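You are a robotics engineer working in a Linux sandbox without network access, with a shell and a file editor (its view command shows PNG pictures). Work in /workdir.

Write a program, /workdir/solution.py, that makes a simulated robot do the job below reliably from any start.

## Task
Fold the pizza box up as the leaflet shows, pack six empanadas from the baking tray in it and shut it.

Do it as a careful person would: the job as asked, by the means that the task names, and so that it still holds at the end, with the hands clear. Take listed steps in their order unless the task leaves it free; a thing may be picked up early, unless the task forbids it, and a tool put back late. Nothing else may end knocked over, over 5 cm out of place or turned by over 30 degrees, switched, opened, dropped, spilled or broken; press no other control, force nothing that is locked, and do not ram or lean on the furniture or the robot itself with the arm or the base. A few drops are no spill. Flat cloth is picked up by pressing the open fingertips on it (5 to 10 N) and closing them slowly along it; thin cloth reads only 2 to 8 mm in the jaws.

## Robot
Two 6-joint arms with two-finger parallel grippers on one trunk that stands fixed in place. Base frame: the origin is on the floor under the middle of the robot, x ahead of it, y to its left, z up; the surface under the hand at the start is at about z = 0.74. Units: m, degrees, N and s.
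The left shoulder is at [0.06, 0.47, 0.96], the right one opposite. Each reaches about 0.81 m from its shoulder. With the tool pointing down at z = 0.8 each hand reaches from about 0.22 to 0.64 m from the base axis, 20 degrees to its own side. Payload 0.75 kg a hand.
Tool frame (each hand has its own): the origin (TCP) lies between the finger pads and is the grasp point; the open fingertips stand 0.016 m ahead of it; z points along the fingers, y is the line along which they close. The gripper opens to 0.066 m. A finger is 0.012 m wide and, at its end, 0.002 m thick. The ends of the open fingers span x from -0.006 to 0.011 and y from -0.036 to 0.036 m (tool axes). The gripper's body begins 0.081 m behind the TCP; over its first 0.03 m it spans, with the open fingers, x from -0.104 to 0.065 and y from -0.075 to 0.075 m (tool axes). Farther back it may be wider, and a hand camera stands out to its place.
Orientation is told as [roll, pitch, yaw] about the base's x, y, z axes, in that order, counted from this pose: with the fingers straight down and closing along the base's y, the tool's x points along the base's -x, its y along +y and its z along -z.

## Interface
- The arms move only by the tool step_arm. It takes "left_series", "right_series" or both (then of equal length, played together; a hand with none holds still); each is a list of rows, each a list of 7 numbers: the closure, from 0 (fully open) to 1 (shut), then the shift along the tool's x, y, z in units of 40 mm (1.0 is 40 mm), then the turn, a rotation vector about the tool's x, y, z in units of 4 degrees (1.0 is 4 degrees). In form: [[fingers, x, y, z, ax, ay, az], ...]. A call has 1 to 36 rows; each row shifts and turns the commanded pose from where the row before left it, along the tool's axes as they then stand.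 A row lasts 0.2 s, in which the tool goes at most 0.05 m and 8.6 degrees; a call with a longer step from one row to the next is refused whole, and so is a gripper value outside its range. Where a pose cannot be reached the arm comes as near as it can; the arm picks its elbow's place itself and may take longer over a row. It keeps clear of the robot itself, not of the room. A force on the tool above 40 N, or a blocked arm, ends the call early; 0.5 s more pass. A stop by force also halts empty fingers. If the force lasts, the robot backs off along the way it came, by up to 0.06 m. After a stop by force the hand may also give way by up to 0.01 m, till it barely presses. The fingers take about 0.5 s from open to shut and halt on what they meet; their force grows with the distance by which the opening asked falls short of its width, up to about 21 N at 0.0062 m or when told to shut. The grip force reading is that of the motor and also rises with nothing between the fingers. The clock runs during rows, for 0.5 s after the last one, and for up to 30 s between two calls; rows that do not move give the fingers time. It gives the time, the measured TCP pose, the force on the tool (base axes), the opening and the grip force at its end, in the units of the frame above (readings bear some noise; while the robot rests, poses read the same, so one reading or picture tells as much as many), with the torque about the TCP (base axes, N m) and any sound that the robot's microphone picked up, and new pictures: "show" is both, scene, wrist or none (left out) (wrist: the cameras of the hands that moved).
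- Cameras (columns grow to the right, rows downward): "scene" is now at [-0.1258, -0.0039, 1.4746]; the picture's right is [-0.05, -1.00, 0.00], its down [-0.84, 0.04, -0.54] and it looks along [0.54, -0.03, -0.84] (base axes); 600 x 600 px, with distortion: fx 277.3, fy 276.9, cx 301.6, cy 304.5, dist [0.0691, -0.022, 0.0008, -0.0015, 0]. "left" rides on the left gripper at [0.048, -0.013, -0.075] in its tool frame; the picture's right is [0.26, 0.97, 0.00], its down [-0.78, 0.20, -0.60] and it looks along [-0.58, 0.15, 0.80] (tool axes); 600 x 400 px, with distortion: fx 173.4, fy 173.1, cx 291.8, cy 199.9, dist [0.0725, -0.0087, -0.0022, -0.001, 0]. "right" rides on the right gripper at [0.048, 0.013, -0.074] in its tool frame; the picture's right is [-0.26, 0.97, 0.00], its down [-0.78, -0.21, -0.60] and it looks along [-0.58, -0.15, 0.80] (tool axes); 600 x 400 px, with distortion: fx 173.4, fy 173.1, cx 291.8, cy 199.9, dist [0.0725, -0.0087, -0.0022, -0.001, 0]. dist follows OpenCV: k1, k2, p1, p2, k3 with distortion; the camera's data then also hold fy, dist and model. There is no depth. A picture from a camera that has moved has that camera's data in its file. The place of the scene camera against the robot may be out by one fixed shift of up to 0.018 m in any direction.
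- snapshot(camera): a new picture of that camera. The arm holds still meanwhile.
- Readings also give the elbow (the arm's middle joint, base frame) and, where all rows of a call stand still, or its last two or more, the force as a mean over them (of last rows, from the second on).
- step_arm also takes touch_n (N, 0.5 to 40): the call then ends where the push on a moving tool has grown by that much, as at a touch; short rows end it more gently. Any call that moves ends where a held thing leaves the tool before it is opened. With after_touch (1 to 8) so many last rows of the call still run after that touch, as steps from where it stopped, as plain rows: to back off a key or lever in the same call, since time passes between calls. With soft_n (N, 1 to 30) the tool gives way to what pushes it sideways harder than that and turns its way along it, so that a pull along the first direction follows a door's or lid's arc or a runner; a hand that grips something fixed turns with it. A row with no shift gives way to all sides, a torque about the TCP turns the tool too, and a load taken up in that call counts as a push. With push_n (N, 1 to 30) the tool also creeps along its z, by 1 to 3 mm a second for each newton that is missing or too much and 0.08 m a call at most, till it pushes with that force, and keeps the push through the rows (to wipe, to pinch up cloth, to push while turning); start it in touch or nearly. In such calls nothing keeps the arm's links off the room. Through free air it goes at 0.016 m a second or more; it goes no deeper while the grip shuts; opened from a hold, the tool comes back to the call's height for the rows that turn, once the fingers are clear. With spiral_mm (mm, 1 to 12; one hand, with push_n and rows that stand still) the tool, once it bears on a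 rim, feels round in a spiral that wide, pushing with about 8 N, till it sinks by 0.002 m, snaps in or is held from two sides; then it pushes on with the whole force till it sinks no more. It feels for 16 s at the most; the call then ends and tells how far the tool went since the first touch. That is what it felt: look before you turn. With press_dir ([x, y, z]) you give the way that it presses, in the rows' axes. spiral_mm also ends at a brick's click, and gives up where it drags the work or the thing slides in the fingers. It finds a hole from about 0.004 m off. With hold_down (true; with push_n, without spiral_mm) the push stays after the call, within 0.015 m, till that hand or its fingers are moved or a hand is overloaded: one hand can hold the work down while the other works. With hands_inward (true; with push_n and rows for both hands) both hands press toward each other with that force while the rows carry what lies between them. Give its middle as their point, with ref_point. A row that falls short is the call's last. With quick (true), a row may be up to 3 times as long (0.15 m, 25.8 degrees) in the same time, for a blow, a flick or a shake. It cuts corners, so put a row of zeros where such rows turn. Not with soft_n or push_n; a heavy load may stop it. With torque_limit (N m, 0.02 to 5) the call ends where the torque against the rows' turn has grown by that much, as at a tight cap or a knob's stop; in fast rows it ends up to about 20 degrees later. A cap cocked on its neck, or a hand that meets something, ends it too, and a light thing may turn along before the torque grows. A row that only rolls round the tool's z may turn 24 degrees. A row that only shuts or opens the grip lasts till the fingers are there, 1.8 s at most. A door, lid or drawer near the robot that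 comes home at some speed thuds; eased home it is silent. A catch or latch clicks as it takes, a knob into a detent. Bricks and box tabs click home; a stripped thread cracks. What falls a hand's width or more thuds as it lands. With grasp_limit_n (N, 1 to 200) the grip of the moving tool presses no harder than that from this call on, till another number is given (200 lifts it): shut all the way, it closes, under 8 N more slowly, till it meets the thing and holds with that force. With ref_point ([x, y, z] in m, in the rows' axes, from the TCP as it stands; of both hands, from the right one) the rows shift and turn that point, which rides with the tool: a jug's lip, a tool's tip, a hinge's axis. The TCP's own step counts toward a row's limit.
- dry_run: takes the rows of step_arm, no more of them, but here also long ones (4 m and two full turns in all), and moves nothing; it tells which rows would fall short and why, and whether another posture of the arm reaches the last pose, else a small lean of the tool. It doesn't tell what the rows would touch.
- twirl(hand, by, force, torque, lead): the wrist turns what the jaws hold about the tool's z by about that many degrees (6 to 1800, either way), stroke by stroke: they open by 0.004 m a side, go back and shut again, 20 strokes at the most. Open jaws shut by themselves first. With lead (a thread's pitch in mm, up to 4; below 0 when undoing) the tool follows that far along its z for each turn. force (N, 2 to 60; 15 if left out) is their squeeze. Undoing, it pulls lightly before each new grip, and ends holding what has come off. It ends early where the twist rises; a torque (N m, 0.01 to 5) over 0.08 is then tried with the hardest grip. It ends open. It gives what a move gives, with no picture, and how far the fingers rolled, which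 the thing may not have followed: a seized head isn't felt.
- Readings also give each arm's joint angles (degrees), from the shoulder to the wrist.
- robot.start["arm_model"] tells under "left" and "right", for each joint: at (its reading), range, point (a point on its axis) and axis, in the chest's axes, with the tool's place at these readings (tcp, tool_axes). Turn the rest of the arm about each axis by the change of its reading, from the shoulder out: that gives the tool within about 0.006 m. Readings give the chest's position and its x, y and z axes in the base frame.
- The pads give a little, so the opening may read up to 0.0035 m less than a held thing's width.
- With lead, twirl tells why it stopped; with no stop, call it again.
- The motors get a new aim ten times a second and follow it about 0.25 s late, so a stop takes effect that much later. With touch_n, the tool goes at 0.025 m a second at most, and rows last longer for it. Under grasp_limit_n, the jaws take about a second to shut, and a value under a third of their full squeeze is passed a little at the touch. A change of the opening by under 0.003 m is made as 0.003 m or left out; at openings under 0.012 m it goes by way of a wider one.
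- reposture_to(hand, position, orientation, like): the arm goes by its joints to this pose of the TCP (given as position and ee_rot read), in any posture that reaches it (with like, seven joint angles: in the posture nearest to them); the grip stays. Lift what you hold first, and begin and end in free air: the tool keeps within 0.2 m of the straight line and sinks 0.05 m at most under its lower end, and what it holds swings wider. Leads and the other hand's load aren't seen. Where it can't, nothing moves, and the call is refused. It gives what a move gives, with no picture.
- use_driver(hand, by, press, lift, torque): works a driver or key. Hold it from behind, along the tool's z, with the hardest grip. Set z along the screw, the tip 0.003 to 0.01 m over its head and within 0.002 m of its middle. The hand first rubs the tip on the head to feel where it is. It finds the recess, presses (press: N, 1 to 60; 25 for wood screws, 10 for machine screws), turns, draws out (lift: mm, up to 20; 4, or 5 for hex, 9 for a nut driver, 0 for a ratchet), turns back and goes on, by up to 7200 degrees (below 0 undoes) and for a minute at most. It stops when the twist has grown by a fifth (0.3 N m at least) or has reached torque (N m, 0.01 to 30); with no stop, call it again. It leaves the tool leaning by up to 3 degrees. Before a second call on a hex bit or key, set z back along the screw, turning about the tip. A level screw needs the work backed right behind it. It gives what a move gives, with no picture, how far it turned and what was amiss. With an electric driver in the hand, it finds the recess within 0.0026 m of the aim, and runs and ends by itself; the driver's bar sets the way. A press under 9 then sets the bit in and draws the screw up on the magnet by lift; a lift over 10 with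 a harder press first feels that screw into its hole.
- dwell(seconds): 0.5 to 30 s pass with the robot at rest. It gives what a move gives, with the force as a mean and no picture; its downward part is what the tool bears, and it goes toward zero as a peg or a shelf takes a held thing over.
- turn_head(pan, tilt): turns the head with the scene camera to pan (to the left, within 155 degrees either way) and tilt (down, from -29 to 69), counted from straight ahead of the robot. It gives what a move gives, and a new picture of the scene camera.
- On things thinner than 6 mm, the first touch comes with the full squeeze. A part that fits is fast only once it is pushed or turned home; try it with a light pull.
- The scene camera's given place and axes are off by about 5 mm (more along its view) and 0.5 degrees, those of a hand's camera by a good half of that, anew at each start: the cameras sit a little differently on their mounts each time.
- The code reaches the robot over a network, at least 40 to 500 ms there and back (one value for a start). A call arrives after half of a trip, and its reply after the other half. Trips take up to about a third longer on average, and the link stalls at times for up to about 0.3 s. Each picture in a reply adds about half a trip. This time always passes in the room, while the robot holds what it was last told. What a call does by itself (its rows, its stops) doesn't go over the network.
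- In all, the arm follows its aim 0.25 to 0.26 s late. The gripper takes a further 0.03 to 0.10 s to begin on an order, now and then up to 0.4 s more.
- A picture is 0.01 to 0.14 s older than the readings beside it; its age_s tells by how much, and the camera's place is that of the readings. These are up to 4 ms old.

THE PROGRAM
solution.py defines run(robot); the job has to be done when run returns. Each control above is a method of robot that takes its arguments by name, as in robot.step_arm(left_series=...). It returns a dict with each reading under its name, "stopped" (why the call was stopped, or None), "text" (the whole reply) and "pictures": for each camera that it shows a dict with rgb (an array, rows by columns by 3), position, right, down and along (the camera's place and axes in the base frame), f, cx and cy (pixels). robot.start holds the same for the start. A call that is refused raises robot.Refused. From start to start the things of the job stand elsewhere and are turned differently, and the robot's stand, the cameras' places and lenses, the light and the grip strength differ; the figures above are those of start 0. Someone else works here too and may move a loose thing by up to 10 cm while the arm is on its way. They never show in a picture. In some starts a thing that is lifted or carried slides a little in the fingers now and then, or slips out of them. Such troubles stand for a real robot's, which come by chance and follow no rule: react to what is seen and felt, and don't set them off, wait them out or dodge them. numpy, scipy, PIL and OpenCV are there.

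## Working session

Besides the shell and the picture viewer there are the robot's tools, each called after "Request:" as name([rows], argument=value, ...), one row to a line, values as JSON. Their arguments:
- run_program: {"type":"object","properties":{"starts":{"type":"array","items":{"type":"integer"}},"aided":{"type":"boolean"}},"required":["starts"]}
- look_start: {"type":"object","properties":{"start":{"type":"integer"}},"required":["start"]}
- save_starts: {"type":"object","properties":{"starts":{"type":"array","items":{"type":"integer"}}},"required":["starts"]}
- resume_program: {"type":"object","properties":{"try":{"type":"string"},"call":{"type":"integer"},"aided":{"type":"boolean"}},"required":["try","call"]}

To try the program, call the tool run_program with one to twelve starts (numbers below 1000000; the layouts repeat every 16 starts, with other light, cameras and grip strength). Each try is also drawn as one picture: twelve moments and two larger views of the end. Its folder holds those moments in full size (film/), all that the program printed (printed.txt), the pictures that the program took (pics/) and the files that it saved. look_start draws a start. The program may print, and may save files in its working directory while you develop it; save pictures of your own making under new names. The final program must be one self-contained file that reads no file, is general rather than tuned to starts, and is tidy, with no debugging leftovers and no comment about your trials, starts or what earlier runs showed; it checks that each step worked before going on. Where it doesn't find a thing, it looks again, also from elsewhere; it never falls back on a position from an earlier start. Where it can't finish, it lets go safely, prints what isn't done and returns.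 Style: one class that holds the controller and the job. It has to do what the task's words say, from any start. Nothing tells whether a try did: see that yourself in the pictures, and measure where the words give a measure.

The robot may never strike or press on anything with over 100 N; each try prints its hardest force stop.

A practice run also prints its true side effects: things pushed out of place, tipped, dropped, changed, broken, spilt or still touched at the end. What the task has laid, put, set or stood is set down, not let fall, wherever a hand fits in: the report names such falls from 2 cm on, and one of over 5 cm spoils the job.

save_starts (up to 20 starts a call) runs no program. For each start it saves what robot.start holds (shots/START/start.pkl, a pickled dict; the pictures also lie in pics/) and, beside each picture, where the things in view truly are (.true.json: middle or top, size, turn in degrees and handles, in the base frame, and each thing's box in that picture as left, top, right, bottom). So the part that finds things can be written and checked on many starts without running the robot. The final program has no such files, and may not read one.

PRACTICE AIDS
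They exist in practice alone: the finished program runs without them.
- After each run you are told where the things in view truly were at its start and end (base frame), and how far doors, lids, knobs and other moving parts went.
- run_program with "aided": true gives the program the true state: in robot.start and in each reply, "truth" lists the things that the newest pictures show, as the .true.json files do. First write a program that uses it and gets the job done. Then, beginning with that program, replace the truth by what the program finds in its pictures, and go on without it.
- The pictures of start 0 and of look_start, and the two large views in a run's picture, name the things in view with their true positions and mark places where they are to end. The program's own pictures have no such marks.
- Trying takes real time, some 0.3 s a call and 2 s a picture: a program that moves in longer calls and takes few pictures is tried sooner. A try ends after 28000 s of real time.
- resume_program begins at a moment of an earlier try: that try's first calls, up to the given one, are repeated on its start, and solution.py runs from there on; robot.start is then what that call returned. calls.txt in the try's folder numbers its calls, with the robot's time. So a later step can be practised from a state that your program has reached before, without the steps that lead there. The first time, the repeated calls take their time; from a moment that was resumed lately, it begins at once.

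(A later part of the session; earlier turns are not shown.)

Request:
run_program(starts=[51,52,53,54,55,56,57,59,61], aided=true)

```text
start 51: the program ran to its end; ended at 1621 s after 1325 calls; force stops 4, the hardest at 40 N; side effects: none; picture: runs/080_start51/film.png
truly, at the start (base frame, m): pizza box middle [0.38, -0.05, 0.741], turned -180.0 degrees; empanada middle [0.501, 0.237, 0.757], turned -179.0 degrees; pizza box inside top [0.38, -0.052, 0.743], turned -180.0 degrees; empanada middle [0.416, 0.245, 0.757], turned -1.0 degrees; empanada middle [0.337, 0.328, 0.757], turned -8.0 degrees; empanada middle [0.33, 0.252, 0.757], turned 168.0 degrees; empanada middle [0.422, 0.32, 0.757], turned 178.0 degrees; empanada middle [0.508, 0.313, 0.757], turned 170.0 degrees; pizza box right front ear middle [0.249, 0.087, 0.741], turned to -0.0 degrees (shut 90.0, open 0.0); pizza box right side middle [0.249, -0.05, 0.741], turned to 0.0 degrees (shut 90.0, open 0.0); pizza box front wall middle [0.38, 0.086, 0.741], turned to -0.0 degrees (shut 90.0, open 0.0); pizza box wall top middle [0.38, 0.114, 0.741], turned to 0.0 degrees (shut 90.0, open 0.0); pizza box inner wall middle [0.38, 0.141, 0.741], turned to 0.0 degrees (shut 90.0, open 0.0); pizza box right back ear middle [0.249, -0.186, 0.741], turned to 0.0 degrees (shut 90.0, open 0.0); baking tray middle [0.419, 0.282, 0.746], turned 85.0 degrees; pizza box back wall middle [0.38, -0.187, 0.741], turned to -0.0 degrees (shut 90.0, open 0.0)
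truly, at the end (base frame, m): pizza box inside top [0.354, -0.012, 0.743], turned 178.0 degrees; baking tray middle [0.419, 0.282, 0.746], turned 85.0 degrees
truly, parts that move: pizza box right front ear turns from 90 (shut) to 0 (open) degrees: -0 at the start, -26.5 to 159.4 on the way, 89.6 at the end; pizza box right side turns from 90 (shut) to 0 (open) degrees: 0 at the start, 0 to 147.2 on the way, 89.3 at the end; pizza box front wall turns from 90 (shut) to 0 (open) degrees: -0 at the start, -0.2 to 90.8 on the way, 89.4 at the end; pizza box wall top turns from 90 (shut) to 0 (open) degrees: 0 at the start, -0.1 to 98.3 on the way, 89.7 at the end; pizza box inner wall turns from 90 (shut) to 0 (open) degrees: 0 at the start, -1 to 109.5 on the way, 89.5 at the end; pizza box right back ear turns from 90 (shut) to 0 (open) degrees: 0 at the start, -26.8 to 170.8 on the way, 89.5 at the end; pizza box back wall turns from 90 (shut) to 0 (open) degrees: -0 at the start, -2.6 to 90.5 on the way, 87.5 at the end; pizza box left front ear turns from 90 (shut) to 0 (open) degrees: -0 at the start, -75.6 to 166.7 on the way, 89.6 at the end

start 52: the program ran to its end; ended at 1774 s after 1265 calls; force stops 6, the hardest at 53 N; side effects: none; picture: runs/080_start52/film.png
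truly, at the start (base frame, m): pizza box middle [0.43, -0.1, 0.741], turned -180.0 degrees; empanada middle [0.49, 0.261, 0.757], turned -78.0 degrees; pizza box inside top [0.43, -0.102, 0.743], turned -180.0 degrees; empanada middle [0.391, 0.318, 0.757], turned -68.0 degrees; empanada middle [0.434, 0.424, 0.757], turned -65.0 degrees; empanada middle [0.418, 0.236, 0.757], turned 106.0 degrees; empanada middle [0.462, 0.342, 0.757], turned 113.0 degrees; empanada middle [0.363, 0.399, 0.757], turned -76.0 degrees; pizza box right front ear middle [0.299, 0.037, 0.741], turned to -0.0 degrees (shut 90.0, open 0.0); pizza box right side middle [0.299, -0.1, 0.741], turned to 0.0 degrees (shut 90.0, open 0.0); pizza box front wall middle [0.43, 0.036, 0.741], turned to -0.0 degrees (shut 90.0, open 0.0); pizza box wall top middle [0.43, 0.064, 0.741], turned to 0.0 degrees (shut 90.0, open 0.0); pizza box inner wall middle [0.43, 0.091, 0.741], turned to 0.0 degrees (shut 90.0, open 0.0); baking tray middle [0.426, 0.33, 0.746], turned -161.0 degrees; pizza box right back ear middle [0.299, -0.236, 0.741], turned to 0.0 degrees (shut 90.0, open 0.0); pizza box left front ear middle [0.561, 0.037, 0.741], turned to -0.0 degrees (shut 90.0, open 0.0)
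truly, at the end (base frame, m): pizza box middle [0.369, -0.118, 0.741], turned 178.0 degrees; empanada middle [0.49, 0.261, 0.757], turned -78.0 degrees; pizza box inside top [0.369, -0.12, 0.743], turned 178.0 degrees; empanada middle [0.391, 0.318, 0.757], turned -68.0 degrees; empanada middle [0.434, 0.424, 0.757], turned -65.0 degrees; empanada middle [0.418, 0.236, 0.757], turned 106.0 degrees; empanada middle [0.462, 0.342, 0.757], turned 113.0 degrees; empanada middle [0.363, 0.399, 0.757], turned -76.0 degrees; pizza box lid flap middle [0.358, -0.512, 0.742], turned to 0.2 degrees (shut 90.0, open 0.0); pizza box lid middle [0.362, -0.385, 0.742], turned to -0.0 degrees (shut 90.0, open 0.0); pizza box right lid wing middle [0.24, -0.385, 0.742], turned to 0.3 degrees (shut 90.0, open 0.0); pizza box left lid wing middle [0.483, -0.392, 0.742], turned to 0.1 degrees (shut 90.0, open 0.0); baking tray middle [0.426, 0.33, 0.746], turned -161.0 degrees; pizza box right back ear middle [0.25, -0.25, 0.764], turned to -6.4 degrees (shut 90.0, open 0.0); pizza box back wall middle [0.365, -0.254, 0.742], turned to 0.0 degrees (shut 90.0, open 0.0); pizza box left back ear middle [0.49, -0.252, 0.765], turned to -37.7 degrees (shut 90.0, open 0.0)
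truly, parts that move: pizza box right front ear turns from 90 (shut) to 0 (open) degrees: -0 at the start, -20.8 to 170.5 on the way, 89.8 at the end; pizza box right side turns from 90 (shut) to 0 (open) degrees: 0 at the start, 0 to 144.5 on the way, 75.9 at the end; pizza box front wall turns from 90 (shut) to 0 (open) degrees: -0 at the start, -0.2 to 90.8 on the way, 10.1 at the end; pizza box wall top turns from 90 (shut) to 0 (open) degrees: 0 at the start, 0 to 154.9 on the way, 154.3 at the end; pizza box inner wall turns from 90 (shut) to 0 (open) degrees: 0 at the start, -0.2 to 30.1 on the way, 24.5 at the end; pizza box right back ear turns from 90 (shut) to 0 (open) degrees: 0 at the start, -21.1 to 0.1 on the way, -6.4 at the end; pizza box left front ear turns from 90 (shut) to 0 (open) degrees: -0 at the start, -78.8 to 168.8 on the way, 117.4 at the end; pizza box lid flap turns from 90 (shut) to 0 (open) degrees: 0 at the start, 0 to 0.3 on the way, 0.2 at the end

start 53: the program ran to its end; ended at 1747 s after 1187 calls; force stops 9, the hardest at 49 N; side effects: none; picture: runs/080_start53/film.png
truly, at the start (base frame, m): pizza box middle [0.43, -0.1, 0.741], turned -180.0 degrees; empanada middle [0.523, 0.365, 0.757], turned -126.0 degrees; pizza box inside top [0.43, -0.102, 0.743], turned -180.0 degrees; empanada middle [0.408, 0.237, 0.757], turned -139.0 degrees; empanada middle [0.466, 0.416, 0.757], turned -137.0 degrees; empanada middle [0.351, 0.287, 0.757], turned 45.0 degrees; empanada middle [0.465, 0.301, 0.757], turned 52.0 degrees; empanada middle [0.409, 0.351, 0.757], turned -129.0 degrees; pizza box right front ear middle [0.299, 0.037, 0.741], turned to -0.0 degrees (shut 90.0, open 0.0); pizza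 box right side middle [0.299, -0.1, 0.741], turned to 0.0 degrees (shut 90.0, open 0.0); pizza box front wall middle [0.43, 0.036, 0.741], turned to -0.0 degrees (shut 90.0, open 0.0); baking tray middle [0.437, 0.326, 0.746], turned 138.0 degrees; pizza box wall top middle [0.43, 0.064, 0.741], turned to 0.0 degrees (shut 90.0, open 0.0); pizza box inner wall middle [0.43, 0.091, 0.741], turned to 0.0 degrees (shut 90.0, open 0.0); pizza box right back ear middle [0.299, -0.236, 0.741], turned to 0.0 degrees (shut 90.0, open 0.0); pizza box back wall middle [0.43, -0.237, 0.741], turned to -0.0 degrees (shut 90.0, open 0.0)
truly, at the end (base frame, m): pizza box middle [0.38, -0.007, 0.742], turned -177.0 degrees; empanada middle [0.523, 0.365, 0.757], turned -126.0 degrees; pizza box inside top [0.38, -0.008, 0.744], turned -177.0 degrees; empanada middle [0.408, 0.237, 0.757], turned -139.0 degrees; empanada middle [0.466, 0.416, 0.757], turned -137.0 degrees; empanada middle [0.351, 0.287, 0.757], turned 45.0 degrees; empanada middle [0.465, 0.301, 0.757], turned 52.0 degrees; empanada middle [0.409, 0.351, 0.757], turned -129.0 degrees; pizza box lid flap middle [0.399, -0.386, 0.778], turned to 64.2 degrees (shut 90.0, open 0.0); baking tray middle [0.437, 0.326, 0.746], turned 138.0 degrees; pizza box right lid wing middle [0.293, -0.28, 0.77], turned to 94.2 degrees (shut 90.0, open 0.0); pizza box lid middle [0.393, -0.273, 0.75], turned to 6.2 degrees (shut 90.0, open 0.0); pizza box left lid wing middle [0.498, -0.27, 0.77], turned to 83.1 degrees (shut 90.0, open 0.0); pizza box wall top middle [0.374, 0.102, 0.791], turned to 87.0 degrees (shut 90.0, open 0.0)
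truly, parts that move: pizza box right front ear turns from 90 (shut) to 0 (open) degrees: -0 at the start, -16 to 172 on the way, 89.6 at the end; pizza box right side turns from 90 (shut) to 0 (open) degrees: 0 at the start, 0 to 143.2 on the way, 90.4 at the end; pizza box front wall turns from 90 (shut) to 0 (open) degrees: -0 at the start, -0.2 to 90.7 on the way, 89.4 at the end; pizza box wall top turns from 90 (shut) to 0 (open) degrees: 0 at the start, 0 to 97.5 on the way, 87 at the end; pizza box inner wall turns from 90 (shut) to 0 (open) degrees: 0 at the start, -0.1 to 109.3 on the way, 92.1 at the end; pizza box right back ear turns from 90 (shut) to 0 (open) degrees: 0 at the start, -16.3 to 172 on the way, 92.9 at the end; pizza box back wall turns from 90 (shut) to 0 (open) degrees: -0 at the start, -3.8 to 0.4 on the way, -1.8 at the end; pizza box lid flap turns from 90 (shut) to 0 (open) degrees: 0 at the start, 0 to 113.5 on the way, 64.2 at the end

start 54: the program ran to its end; ended at 1590 s after 1252 calls; force stops 3, the hardest at 40 N; side effects: none; picture: runs/080_start54/film.png
truly, at the start (base frame, m): pizza box middle [0.43, -0.1, 0.741], turned -180.0 degrees; empanada middle [0.372, 0.327, 0.757], turned -13.0 degrees; pizza box inside top [0.43, -0.102, 0.743], turned -180.0 degrees; empanada middle [0.453, 0.299, 0.757], turned 165.0 degrees; empanada middle [0.51, 0.199, 0.757], turned 158.0 degrees; empanada middle [0.535, 0.271, 0.757], turned -26.0 degrees; empanada middle [0.347, 0.255, 0.757], turned -24.0 degrees; empanada middle [0.429, 0.227, 0.757], turned -16.0 degrees; pizza box right side middle [0.299, -0.1, 0.741], turned to 0.0 degrees (shut 90.0, open 0.0); pizza box right front ear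 middle [0.299, 0.037, 0.741], turned to -0.0 degrees (shut 90.0, open 0.0); pizza box front wall middle [0.43, 0.036, 0.741], turned to -0.0 degrees (shut 90.0, open 0.0); pizza box wall top middle [0.43, 0.064, 0.741], turned to 0.0 degrees (shut 90.0, open 0.0); baking tray middle [0.441, 0.263, 0.746], turned -109.0 degrees; pizza box right back ear middle [0.299, -0.236, 0.741], turned to 0.0 degrees (shut 90.0, open 0.0); pizza box inner wall middle [0.43, 0.091, 0.741], turned to 0.0 degrees (shut 90.0, open 0.0); pizza box back wall middle [0.43, -0.237, 0.741], turned to -0.0 degrees (shut 90.0, open 0.0)
truly, at the end (base frame, m): pizza box middle [0.366, -0.108, 0.741], turned 177.0 degrees; empanada middle [0.372, 0.327, 0.757], turned -13.0 degrees; pizza box inside top [0.366, -0.109, 0.743], turned 177.0 degrees; empanada middle [0.453, 0.299, 0.757], turned 165.0 degrees; empanada middle [0.51, 0.199, 0.757], turned 158.0 degrees; empanada middle [0.535, 0.271, 0.757], turned -26.0 degrees; empanada middle [0.347, 0.255, 0.757], turned -24.0 degrees; empanada middle [0.429, 0.227, 0.757], turned -16.0 degrees; pizza box lid flap middle [0.347, -0.501, 0.742], turned to 0.5 degrees (shut 90.0, open 0.0); pizza box lid middle [0.353, -0.375, 0.741], turned to -0.0 degrees (shut 90.0, open 0.0); pizza box right lid wing middle [0.232, -0.372, 0.742], turned to 0.2 degrees (shut 90.0, open 0.0); pizza box left lid wing middle [0.474, -0.384, 0.742], turned to 0.2 degrees (shut 90.0, open 0.0); pizza box right back ear middle [0.244, -0.238, 0.765], turned to -6.9 degrees (shut 90.0, open 0.0); pizza box back wall middle [0.359, -0.244, 0.741], turned to 0.0 degrees (shut 90.0, open 0.0); baking tray middle [0.441, 0.263, 0.746], turned -109.0 degrees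; pizza box left back ear middle [0.471, -0.248, 0.766], turned to -5.4 degrees (shut 90.0, open 0.0)
truly, parts that move: pizza box right side turns from 90 (shut) to 0 (open) degrees: 0 at the start, 0 to 144.5 on the way, 76.6 at the end; pizza box right front ear turns from 90 (shut) to 0 (open) degrees: -0 at the start, -22.4 to 159.8 on the way, 83.5 at the end; pizza box front wall turns from 90 (shut) to 0 (open) degrees: -0 at the start, -0.2 to 91.6 on the way, 13.3 at the end; pizza box wall top turns from 90 (shut) to 0 (open) degrees: 0 at the start, 0 to 61.7 on the way, 29.9 at the end; pizza box right back ear turns from 90 (shut) to 0 (open) degrees: 0 at the start, -22.6 to 1.2 on the way, -6.9 at the end; pizza box inner wall turns from 90 (shut) to 0 (open) degrees: 0 at the start, -0.7 to 131.4 on the way, 69.8 at the end; pizza box back wall turns from 90 (shut) to 0 (open) degrees: -0 at the start, -2.9 to 3.8 on the way, 0 at the end; pizza box left side turns from 90 (shut) to 0 (open) degrees: 0 at the start, 0 to 145.4 on the way, 84.2 at the end

start 55: the program ran to its end; ended at 1722 s after 1178 calls; force stops 5, the hardest at 40 N; side effects: none; picture: runs/080_start55/film.png
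truly, at the start (base frame, m): pizza box middle [0.38, -0.15, 0.741], turned -180.0 degrees; empanada middle [0.4, 0.216, 0.757], turned -8.0 degrees; pizza box inside top [0.38, -0.152, 0.743], turned -180.0 degrees; empanada middle [0.485, 0.199, 0.757], turned 174.0 degrees; empanada middle [0.5, 0.273, 0.757], turned 163.0 degrees; empanada middle [0.316, 0.233, 0.757], turned 161.0 degrees; empanada middle [0.331, 0.307, 0.757], turned -15.0 degrees; empanada middle [0.416, 0.29, 0.757], turned 171.0 degrees; baking tray middle [0.408, 0.253, 0.746], turned 78.0 degrees; pizza box right front ear middle [0.249, -0.013, 0.741], turned to -0.0 degrees (shut 90.0, open 0.0); pizza box front wall middle [0.38, -0.014, 0.741], turned to -0.0 degrees (shut 90.0, open 0.0); pizza box right side middle [0.249, -0.15, 0.741], turned to 0.0 degrees (shut 90.0, open 0.0); pizza box wall top middle [0.38, 0.014, 0.741], turned to 0.0 degrees (shut 90.0, open 0.0); pizza box inner wall middle [0.38, 0.041, 0.741], turned to 0.0 degrees (shut 90.0, open 0.0); pizza box left front ear middle [0.511, -0.013, 0.741], turned to -0.0 degrees (shut 90.0, open 0.0); pizza box right back ear middle [0.249, -0.286, 0.741], turned to 0.0 degrees (shut 90.0, open 0.0)
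truly, at the end (base frame, m): pizza box middle [0.357, -0.014, 0.741], turned -180.0 degrees; pizza box inside top [0.357, -0.016, 0.743], turned -180.0 degrees; baking tray middle [0.408, 0.253, 0.746], turned 78.0 degrees
truly, parts that move: pizza box right front ear turns from 90 (shut) to 0 (open) degrees: -0 at the start, -26.9 to 157 on the way, 89.6 at the end; pizza box front wall turns from 90 (shut) to 0 (open) degrees: -0 at the start, -0.2 to 91.1 on the way, 89.4 at the end; pizza box right side turns from 90 (shut) to 0 (open) degrees: 0 at the start, 0 to 147.4 on the way, 90.1 at the end; pizza box wall top turns from 90 (shut) to 0 (open) degrees: 0 at the start, -0.1 to 97.5 on the way, 89.8 at the end; pizza box inner wall turns from 90 (shut) to 0 (open) degrees: 0 at the start, 0 to 105.8 on the way, 89.3 at the end; pizza box left front ear turns from 90 (shut) to 0 (open) degrees: -0 at the start, -20.9 to 167 on the way, 89.6 at the end; pizza box right back ear turns from 90 (shut) to 0 (open) degrees: 0 at the start, -27.2 to 170.6 on the way, 89.4 at the end; pizza box lid flap turns from 90 (shut) to 0 (open) degrees: 0 at the start, 0 to 114.8 on the way, 86.5 at the end

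start 56: the program ran to its end; ended at 1800 s after 1491 calls; force stops 4, the hardest at 40 N; side effects: none; picture: runs/080_start56/film.png
truly, at the start (base frame, m): pizza box middle [0.43, -0.1, 0.741], turned -180.0 degrees; empanada middle [0.516, 0.297, 0.757], turned 172.0 degrees; pizza box inside top [0.43, -0.102, 0.743], turned -180.0 degrees; empanada middle [0.5, 0.223, 0.757], turned -9.0 degrees; empanada middle [0.432, 0.315, 0.757], turned -6.0 degrees; empanada middle [0.6, 0.279, 0.757], turned -19.0 degrees; empanada middle [0.416, 0.241, 0.757], turned -17.0 degrees; empanada middle [0.584, 0.205, 0.757], turned 165.0 degrees; pizza box right side middle [0.299, -0.1, 0.741], turned to 0.0 degrees (shut 90.0, open 0.0); pizza box right front ear middle [0.299, 0.037, 0.741], turned to -0.0 degrees (shut 90.0, open 0.0); pizza box front wall middle [0.43, 0.036, 0.741], turned to -0.0 degrees (shut 90.0, open 0.0); pizza box wall top middle [0.43, 0.064, 0.741], turned to 0.0 degrees (shut 90.0, open 0.0); pizza box inner wall middle [0.43, 0.091, 0.741], turned to 0.0 degrees (shut 90.0, open 0.0); pizza box right back ear middle [0.299, -0.236, 0.741], turned to 0.0 degrees (shut 90.0, open 0.0); pizza box back wall middle [0.43, -0.237, 0.741], turned to -0.0 degrees (shut 90.0, open 0.0); pizza box left side middle [0.561, -0.1, 0.741], turned to 0.0 degrees (shut 90.0, open 0.0)
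truly, at the end (base frame, m): pizza box middle [0.343, 0.011, 0.741], turned 177.0 degrees; empanada middle [0.516, 0.297, 0.757], turned 172.0 degrees; pizza box inside top [0.343, 0.009, 0.743], turned 177.0 degrees; empanada middle [0.5, 0.223, 0.757], turned -9.0 degrees; empanada middle [0.432, 0.315, 0.757], turned -6.0 degrees; empanada middle [0.6, 0.279, 0.757], turned -19.0 degrees; empanada middle [0.416, 0.241, 0.757], turned -17.0 degrees; empanada middle [0.584, 0.205, 0.757], turned 165.0 degrees; pizza box lid flap middle [0.326, -0.381, 0.748], turned to 17.6 degrees (shut 90.0, open 0.0); pizza box left lid wing middle [0.431, -0.264, 0.761], turned to 94.8 degrees (shut 90.0, open 0.0); pizza box lid middle [0.331, -0.256, 0.742], turned to -0.0 degrees (shut 90.0, open 0.0); pizza box right lid wing middle [0.23, -0.255, 0.761], turned to 93.7 degrees (shut 90.0, open 0.0); baking tray middle [0.508, 0.26, 0.746], turned -102.0 degrees
truly, parts that move: pizza box right side turns from 90 (shut) to 0 (open) degrees: 0 at the start, 0 to 141.9 on the way, 89.2 at the end; pizza box right front ear turns from 90 (shut) to 0 (open) degrees: -0 at the start, -12.4 to 163.6 on the way, 89.6 at the end; pizza box front wall turns from 90 (shut) to 0 (open) degrees: -0 at the start, -0.2 to 91 on the way, 89.4 at the end; pizza box wall top turns from 90 (shut) to 0 (open) degrees: 0 at the start, 0 to 96.5 on the way, 89.8 at the end; pizza box inner wall turns from 90 (shut) to 0 (open) degrees: 0 at the start, -0.1 to 109.5 on the way, 89.4 at the end; pizza box right back ear turns from 90 (shut) to 0 (open) degrees: 0 at the start, -12.7 to 170.2 on the way, 88.2 at the end; pizza box back wall turns from 90 (shut) to 0 (open) degrees: -0 at the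 start, -1.5 to 1.8 on the way, 0 at the end; pizza box left side turns from 90 (shut) to 0 (open) degrees: 0 at the start, 0 to 160.1 on the way, 89.6 at the end

start 57: the program ran to its end; ended at 1531 s after 1132 calls; force stops 6, the hardest at 43 N; side effects: none; picture: runs/080_start57/film.png
truly, at the start (base frame, m): pizza box middle [0.43, -0.1, 0.741], turned -180.0 degrees; empanada middle [0.462, 0.309, 0.757], turned 105.0 degrees; pizza box inside top [0.43, -0.102, 0.743], turned -180.0 degrees; empanada middle [0.444, 0.393, 0.757], turned -81.0 degrees; empanada middle [0.388, 0.293, 0.757], turned -74.0 degrees; empanada middle [0.406, 0.209, 0.757], turned 108.0 degrees; empanada middle [0.48, 0.225, 0.757], turned 97.0 degrees; empanada middle [0.37, 0.377, 0.757], turned 95.0 degrees; pizza box right front ear middle [0.299, 0.037, 0.741], turned to -0.0 degrees (shut 90.0, open 0.0); pizza box right side middle [0.299, -0.1, 0.741], turned to 0.0 degrees (shut 90.0, open 0.0); pizza box front wall middle [0.43, 0.036, 0.741], turned to -0.0 degrees (shut 90.0, open 0.0); pizza box wall top middle [0.43, 0.064, 0.741], turned to 0.0 degrees (shut 90.0, open 0.0); pizza box inner wall middle [0.43, 0.091, 0.741], turned to 0.0 degrees (shut 90.0, open 0.0); pizza box right back ear middle [0.299, -0.236, 0.741], turned to 0.0 degrees (shut 90.0, open 0.0); baking tray middle [0.425, 0.301, 0.746], turned 12.0 degrees; pizza box left front ear middle [0.561, 0.037, 0.741], turned to -0.0 degrees (shut 90.0, open 0.0)
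truly, at the end (base frame, m): pizza box middle [0.353, -0.018, 0.741], turned 178.0 degrees; pizza box inside top [0.353, -0.019, 0.743], turned 178.0 degrees; baking tray middle [0.424, 0.301, 0.746], turned 12.0 degrees
truly, parts that move: pizza box right front ear turns from 90 (shut) to 0 (open) degrees: -0 at the start, -18.7 to 170 on the way, 89.6 at the end; pizza box right side turns from 90 (shut) to 0 (open) degrees: 0 at the start, 0 to 144.4 on the way, 89.9 at the end; pizza box front wall turns from 90 (shut) to 0 (open) degrees: -0 at the start, -0.2 to 90.9 on the way, 89.4 at the end; pizza box wall top turns from 90 (shut) to 0 (open) degrees: 0 at the start, 0 to 98.4 on the way, 91.4 at the end; pizza box inner wall turns from 90 (shut) to 0 (open) degrees: 0 at the start, -1 to 109.5 on the way, 87.8 at the end; pizza box right back ear turns from 90 (shut) to 0 (open) degrees: 0 at the start, -19.1 to 172 on the way, 89.4 at the end; pizza box left front ear turns from 90 (shut) to 0 (open) degrees: -0 at the start, -72 to 165.4 on the way, 89.6 at the end; pizza box back wall turns from 90 (shut) to 0 (open) degrees: -0 at the start, -1.1 to 90.5 on the way, 87.5 at the end

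start 59: the program ran to its end; ended at 1158 s after 846 calls; force stops 3, the hardest at 42 N; side effects: none; picture: runs/080_start59/film.png
truly, at the start (base frame, m): pizza box middle [0.43, -0.1, 0.741], turned -180.0 degrees; empanada middle [0.498, 0.297, 0.757], turned 52.0 degrees; pizza box inside top [0.43, -0.102, 0.743], turned -180.0 degrees; empanada middle [0.554, 0.363, 0.757], turned -134.0 degrees; empanada middle [0.384, 0.282, 0.757], turned 55.0 degrees; empanada middle [0.442, 0.232, 0.757], turned 44.0 degrees; empanada middle [0.496, 0.412, 0.757], turned 42.0 degrees; empanada middle [0.44, 0.347, 0.757], turned -127.0 degrees; pizza box right front ear middle [0.299, 0.037, 0.741], turned to -0.0 degrees (shut 90.0, open 0.0); pizza box front wall middle [0.43, 0.036, 0.741], turned to -0.0 degrees (shut 90.0, open 0.0); pizza box wall top middle [0.43, 0.064, 0.741], turned to 0.0 degrees (shut 90.0, open 0.0); pizza box right side middle [0.299, -0.1, 0.741], turned to 0.0 degrees (shut 90.0, open 0.0); pizza box inner wall middle [0.43, 0.091, 0.741], turned to 0.0 degrees (shut 90.0, open 0.0); baking tray middle [0.469, 0.322, 0.746], turned -41.0 degrees; pizza box left front ear middle [0.561, 0.037, 0.741], turned to -0.0 degrees (shut 90.0, open 0.0); pizza box left side middle [0.561, -0.1, 0.741], turned to 0.0 degrees (shut 90.0, open 0.0)
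truly, at the end (base frame, m): pizza box middle [0.367, -0.115, 0.741], turned 179.0 degrees; empanada middle [0.498, 0.297, 0.757], turned 52.0 degrees; pizza box inside top [0.367, -0.117, 0.743], turned 179.0 degrees; empanada middle [0.554, 0.363, 0.757], turned -134.0 degrees; empanada middle [0.384, 0.282, 0.757], turned 55.0 degrees; empanada middle [0.442, 0.232, 0.757], turned 44.0 degrees; empanada middle [0.496, 0.412, 0.757], turned 42.0 degrees; empanada middle [0.44, 0.347, 0.757], turned -127.0 degrees; pizza box lid flap middle [0.359, -0.509, 0.742], turned to 0.8 degrees (shut 90.0, open 0.0); pizza box lid middle [0.362, -0.382, 0.742], turned to -0.0 degrees (shut 90.0, open 0.0); pizza box right lid wing middle [0.24, -0.384, 0.742], turned to 0.1 degrees (shut 90.0, open 0.0); pizza box left lid wing middle [0.483, -0.388, 0.742], turned to 0.1 degrees (shut 90.0, open 0.0); baking tray middle [0.469, 0.322, 0.746], turned -41.0 degrees; pizza box right back ear middle [0.251, -0.248, 0.766], turned to -10.1 degrees (shut 90.0, open 0.0); pizza box back wall middle [0.364, -0.251, 0.742], turned to 0.0 degrees (shut 90.0, open 0.0); pizza box left back ear middle [0.475, -0.253, 0.766], turned to -3.6 degrees (shut 90.0, open 0.0)
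truly, parts that move: pizza box right front ear turns from 90 (shut) to 0 (open) degrees: -0 at the start, -27.3 to 168.4 on the way, 87.5 at the end; pizza box front wall turns from 90 (shut) to 0 (open) degrees: -0 at the start, -0.2 to 91.1 on the way, 49.6 at the end; pizza box wall top turns from 90 (shut) to 0 (open) degrees: 0 at the start, -4.2 to 57.1 on the way, 31.1 at the end; pizza box right side turns from 90 (shut) to 0 (open) degrees: 0 at the start, 0 to 147.7 on the way, 86.3 at the end; pizza box inner wall turns from 90 (shut) to 0 (open) degrees: 0 at the start, -0.1 to 124.1 on the way, 73.2 at the end; pizza box left front ear turns from 90 (shut) to 0 (open) degrees: -0 at the start, -16.7 to 165.7 on the way, 88.3 at the end; pizza box left side turns from 90 (shut) to 0 (open) degrees: 0 at the start, 0 to 143.4 on the way, 83.9 at the end; pizza box right back ear turns from 90 (shut) to 0 (open) degrees: 0 at the start, -27.5 to 0.2 on the way, -10.1 at the end

start 61: the program ran to its end; ended at 1608 s after 1193 calls; force stops 5, the hardest at 41 N; side effects: none; picture: runs/080_start61/film.png
truly, at the start (base frame, m): pizza box middle [0.43, -0.1, 0.741], turned -180.0 degrees; empanada middle [0.544, 0.278, 0.757], turned -161.0 degrees; pizza box inside top [0.43, -0.102, 0.743], turned -180.0 degrees; empanada middle [0.376, 0.241, 0.757], turned -174.0 degrees; empanada middle [0.443, 0.334, 0.757], turned -164.0 degrees; empanada middle [0.359, 0.315, 0.757], turned 10.0 degrees; empanada middle [0.46, 0.259, 0.757], turned 17.0 degrees; empanada middle [0.527, 0.352, 0.757], turned -172.0 degrees; pizza box right front ear middle [0.299, 0.037, 0.741], turned to -0.0 degrees (shut 90.0, open 0.0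); pizza box right side middle [0.299, -0.1, 0.741], turned to 0.0 degrees (shut 90.0, open 0.0); baking tray middle [0.452, 0.296, 0.746], turned 103.0 degrees; pizza box front wall middle [0.43, 0.036, 0.741], turned to -0.0 degrees (shut 90.0, open 0.0); pizza box wall top middle [0.43, 0.064, 0.741], turned to 0.0 degrees (shut 90.0, open 0.0); pizza box inner wall middle [0.43, 0.091, 0.741], turned to 0.0 degrees (shut 90.0, open 0.0); pizza box right back ear middle [0.299, -0.236, 0.741], turned to 0.0 degrees (shut 90.0, open 0.0); pizza box back wall middle [0.43, -0.237, 0.741], turned to -0.0 degrees (shut 90.0, open 0.0)
truly, at the end (base frame, m): pizza box middle [0.363, -0.012, 0.741], turned 177.0 degrees; pizza box inside top [0.363, -0.014, 0.743], turned 177.0 degrees; baking tray middle [0.45, 0.298, 0.746], turned 103.0 degrees
truly, parts that move: pizza box right front ear turns from 90 (shut) to 0 (open) degrees: -0 at the start, -25.6 to 166.2 on the way, 89.6 at the end; pizza box right side turns from 90 (shut) to 0 (open) degrees: 0 at the start, 0 to 147.1 on the way, 89.5 at the end; pizza box front wall turns from 90 (shut) to 0 (open) degrees: -0 at the start, -0.2 to 90.9 on the way, 89.5 at the end; pizza box wall top turns from 90 (shut) to 0 (open) degrees: 0 at the start, -0.1 to 98.6 on the way, 80.4 at the end; pizza box inner wall turns from 90 (shut) to 0 (open) degrees: 0 at the start, -0.8 to 109.1 on the way, 98.6 at the end; pizza box right back ear turns from 90 (shut) to 0 (open) degrees: 0 at the start, -26.1 to 166.5 on the way, 89.4 at the end; pizza box back wall turns from 90 (shut) to 0 (open) degrees: -0 at the start, -0.3 to 90.5 on the way, 87.5 at the end; pizza box lid flap turns from 90 (shut) to 0 (open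) degrees: 0 at the start, 0 to 114.1 on the way, 86.7 at the end
```

```bash
cd /workdir/runs; for d in 080_*; do echo -n "$d $(date -r $d/log.txt +%H:%M) "; grep -E "^==|GIVEUP|ERROR" $d/log.txt | sed -E 's/== ([0-9]) t=([0-9]+)\..*/\1:\2/' | tr '\n' ' '; echo; done
```

```text
080_start51 12:30 0:92 1:402 2:537 3:572 4:653 5:705 6:1306 7:1362 8:1551 9:1620 
080_start52 12:35 0:95 1:593 2:745 3:782 GIVEUP lock the inner wall the front wall does not lock lock_front GIVEUP lock the inner wall the front wall does not lock lock_front 
080_start53 12:32 0:98 1:618 2:810 3:848 4:933 5:1006 6:1427 GIVEUP fold the back wall up the lid does not come up back_wall GIVEUP fold the back wall up the lid does not come up back_wall 
080_start54 12:29 0:89 1:489 2:707 3:742 GIVEUP lock the inner wall the front wall does not lock lock_front GIVEUP lock the inner wall the front wall does not lock lock_front 
080_start55 12:31 0:102 1:422 2:580 3:620 4:709 5:770 6:1350 7:1415 8:1642 9:1721 
080_start56 12:35 0:89 1:371 2:524 3:559 4:638 5:689 6:1551 GIVEUP fold the back wall up the lid does not come up back_wall GIVEUP fold the back wall up the lid does not come up back_wall 
080_start57 12:26 0:94 1:418 2:548 3:585 4:667 5:722 6:1196 7:1253 8:1459 9:1531 
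080_start59 12:17 0:92 1:415 2:603 3:638 GIVEUP lock the inner wall the box does not slide into place lock_front steady_front bring GIVEUP lock the inner wall the front wall does not lock lock_front 
080_start61 12:29 0:94 1:422 2:591 3:627 4:696 5:749 6:1228 7:1310 8:1534 9:1607 
```

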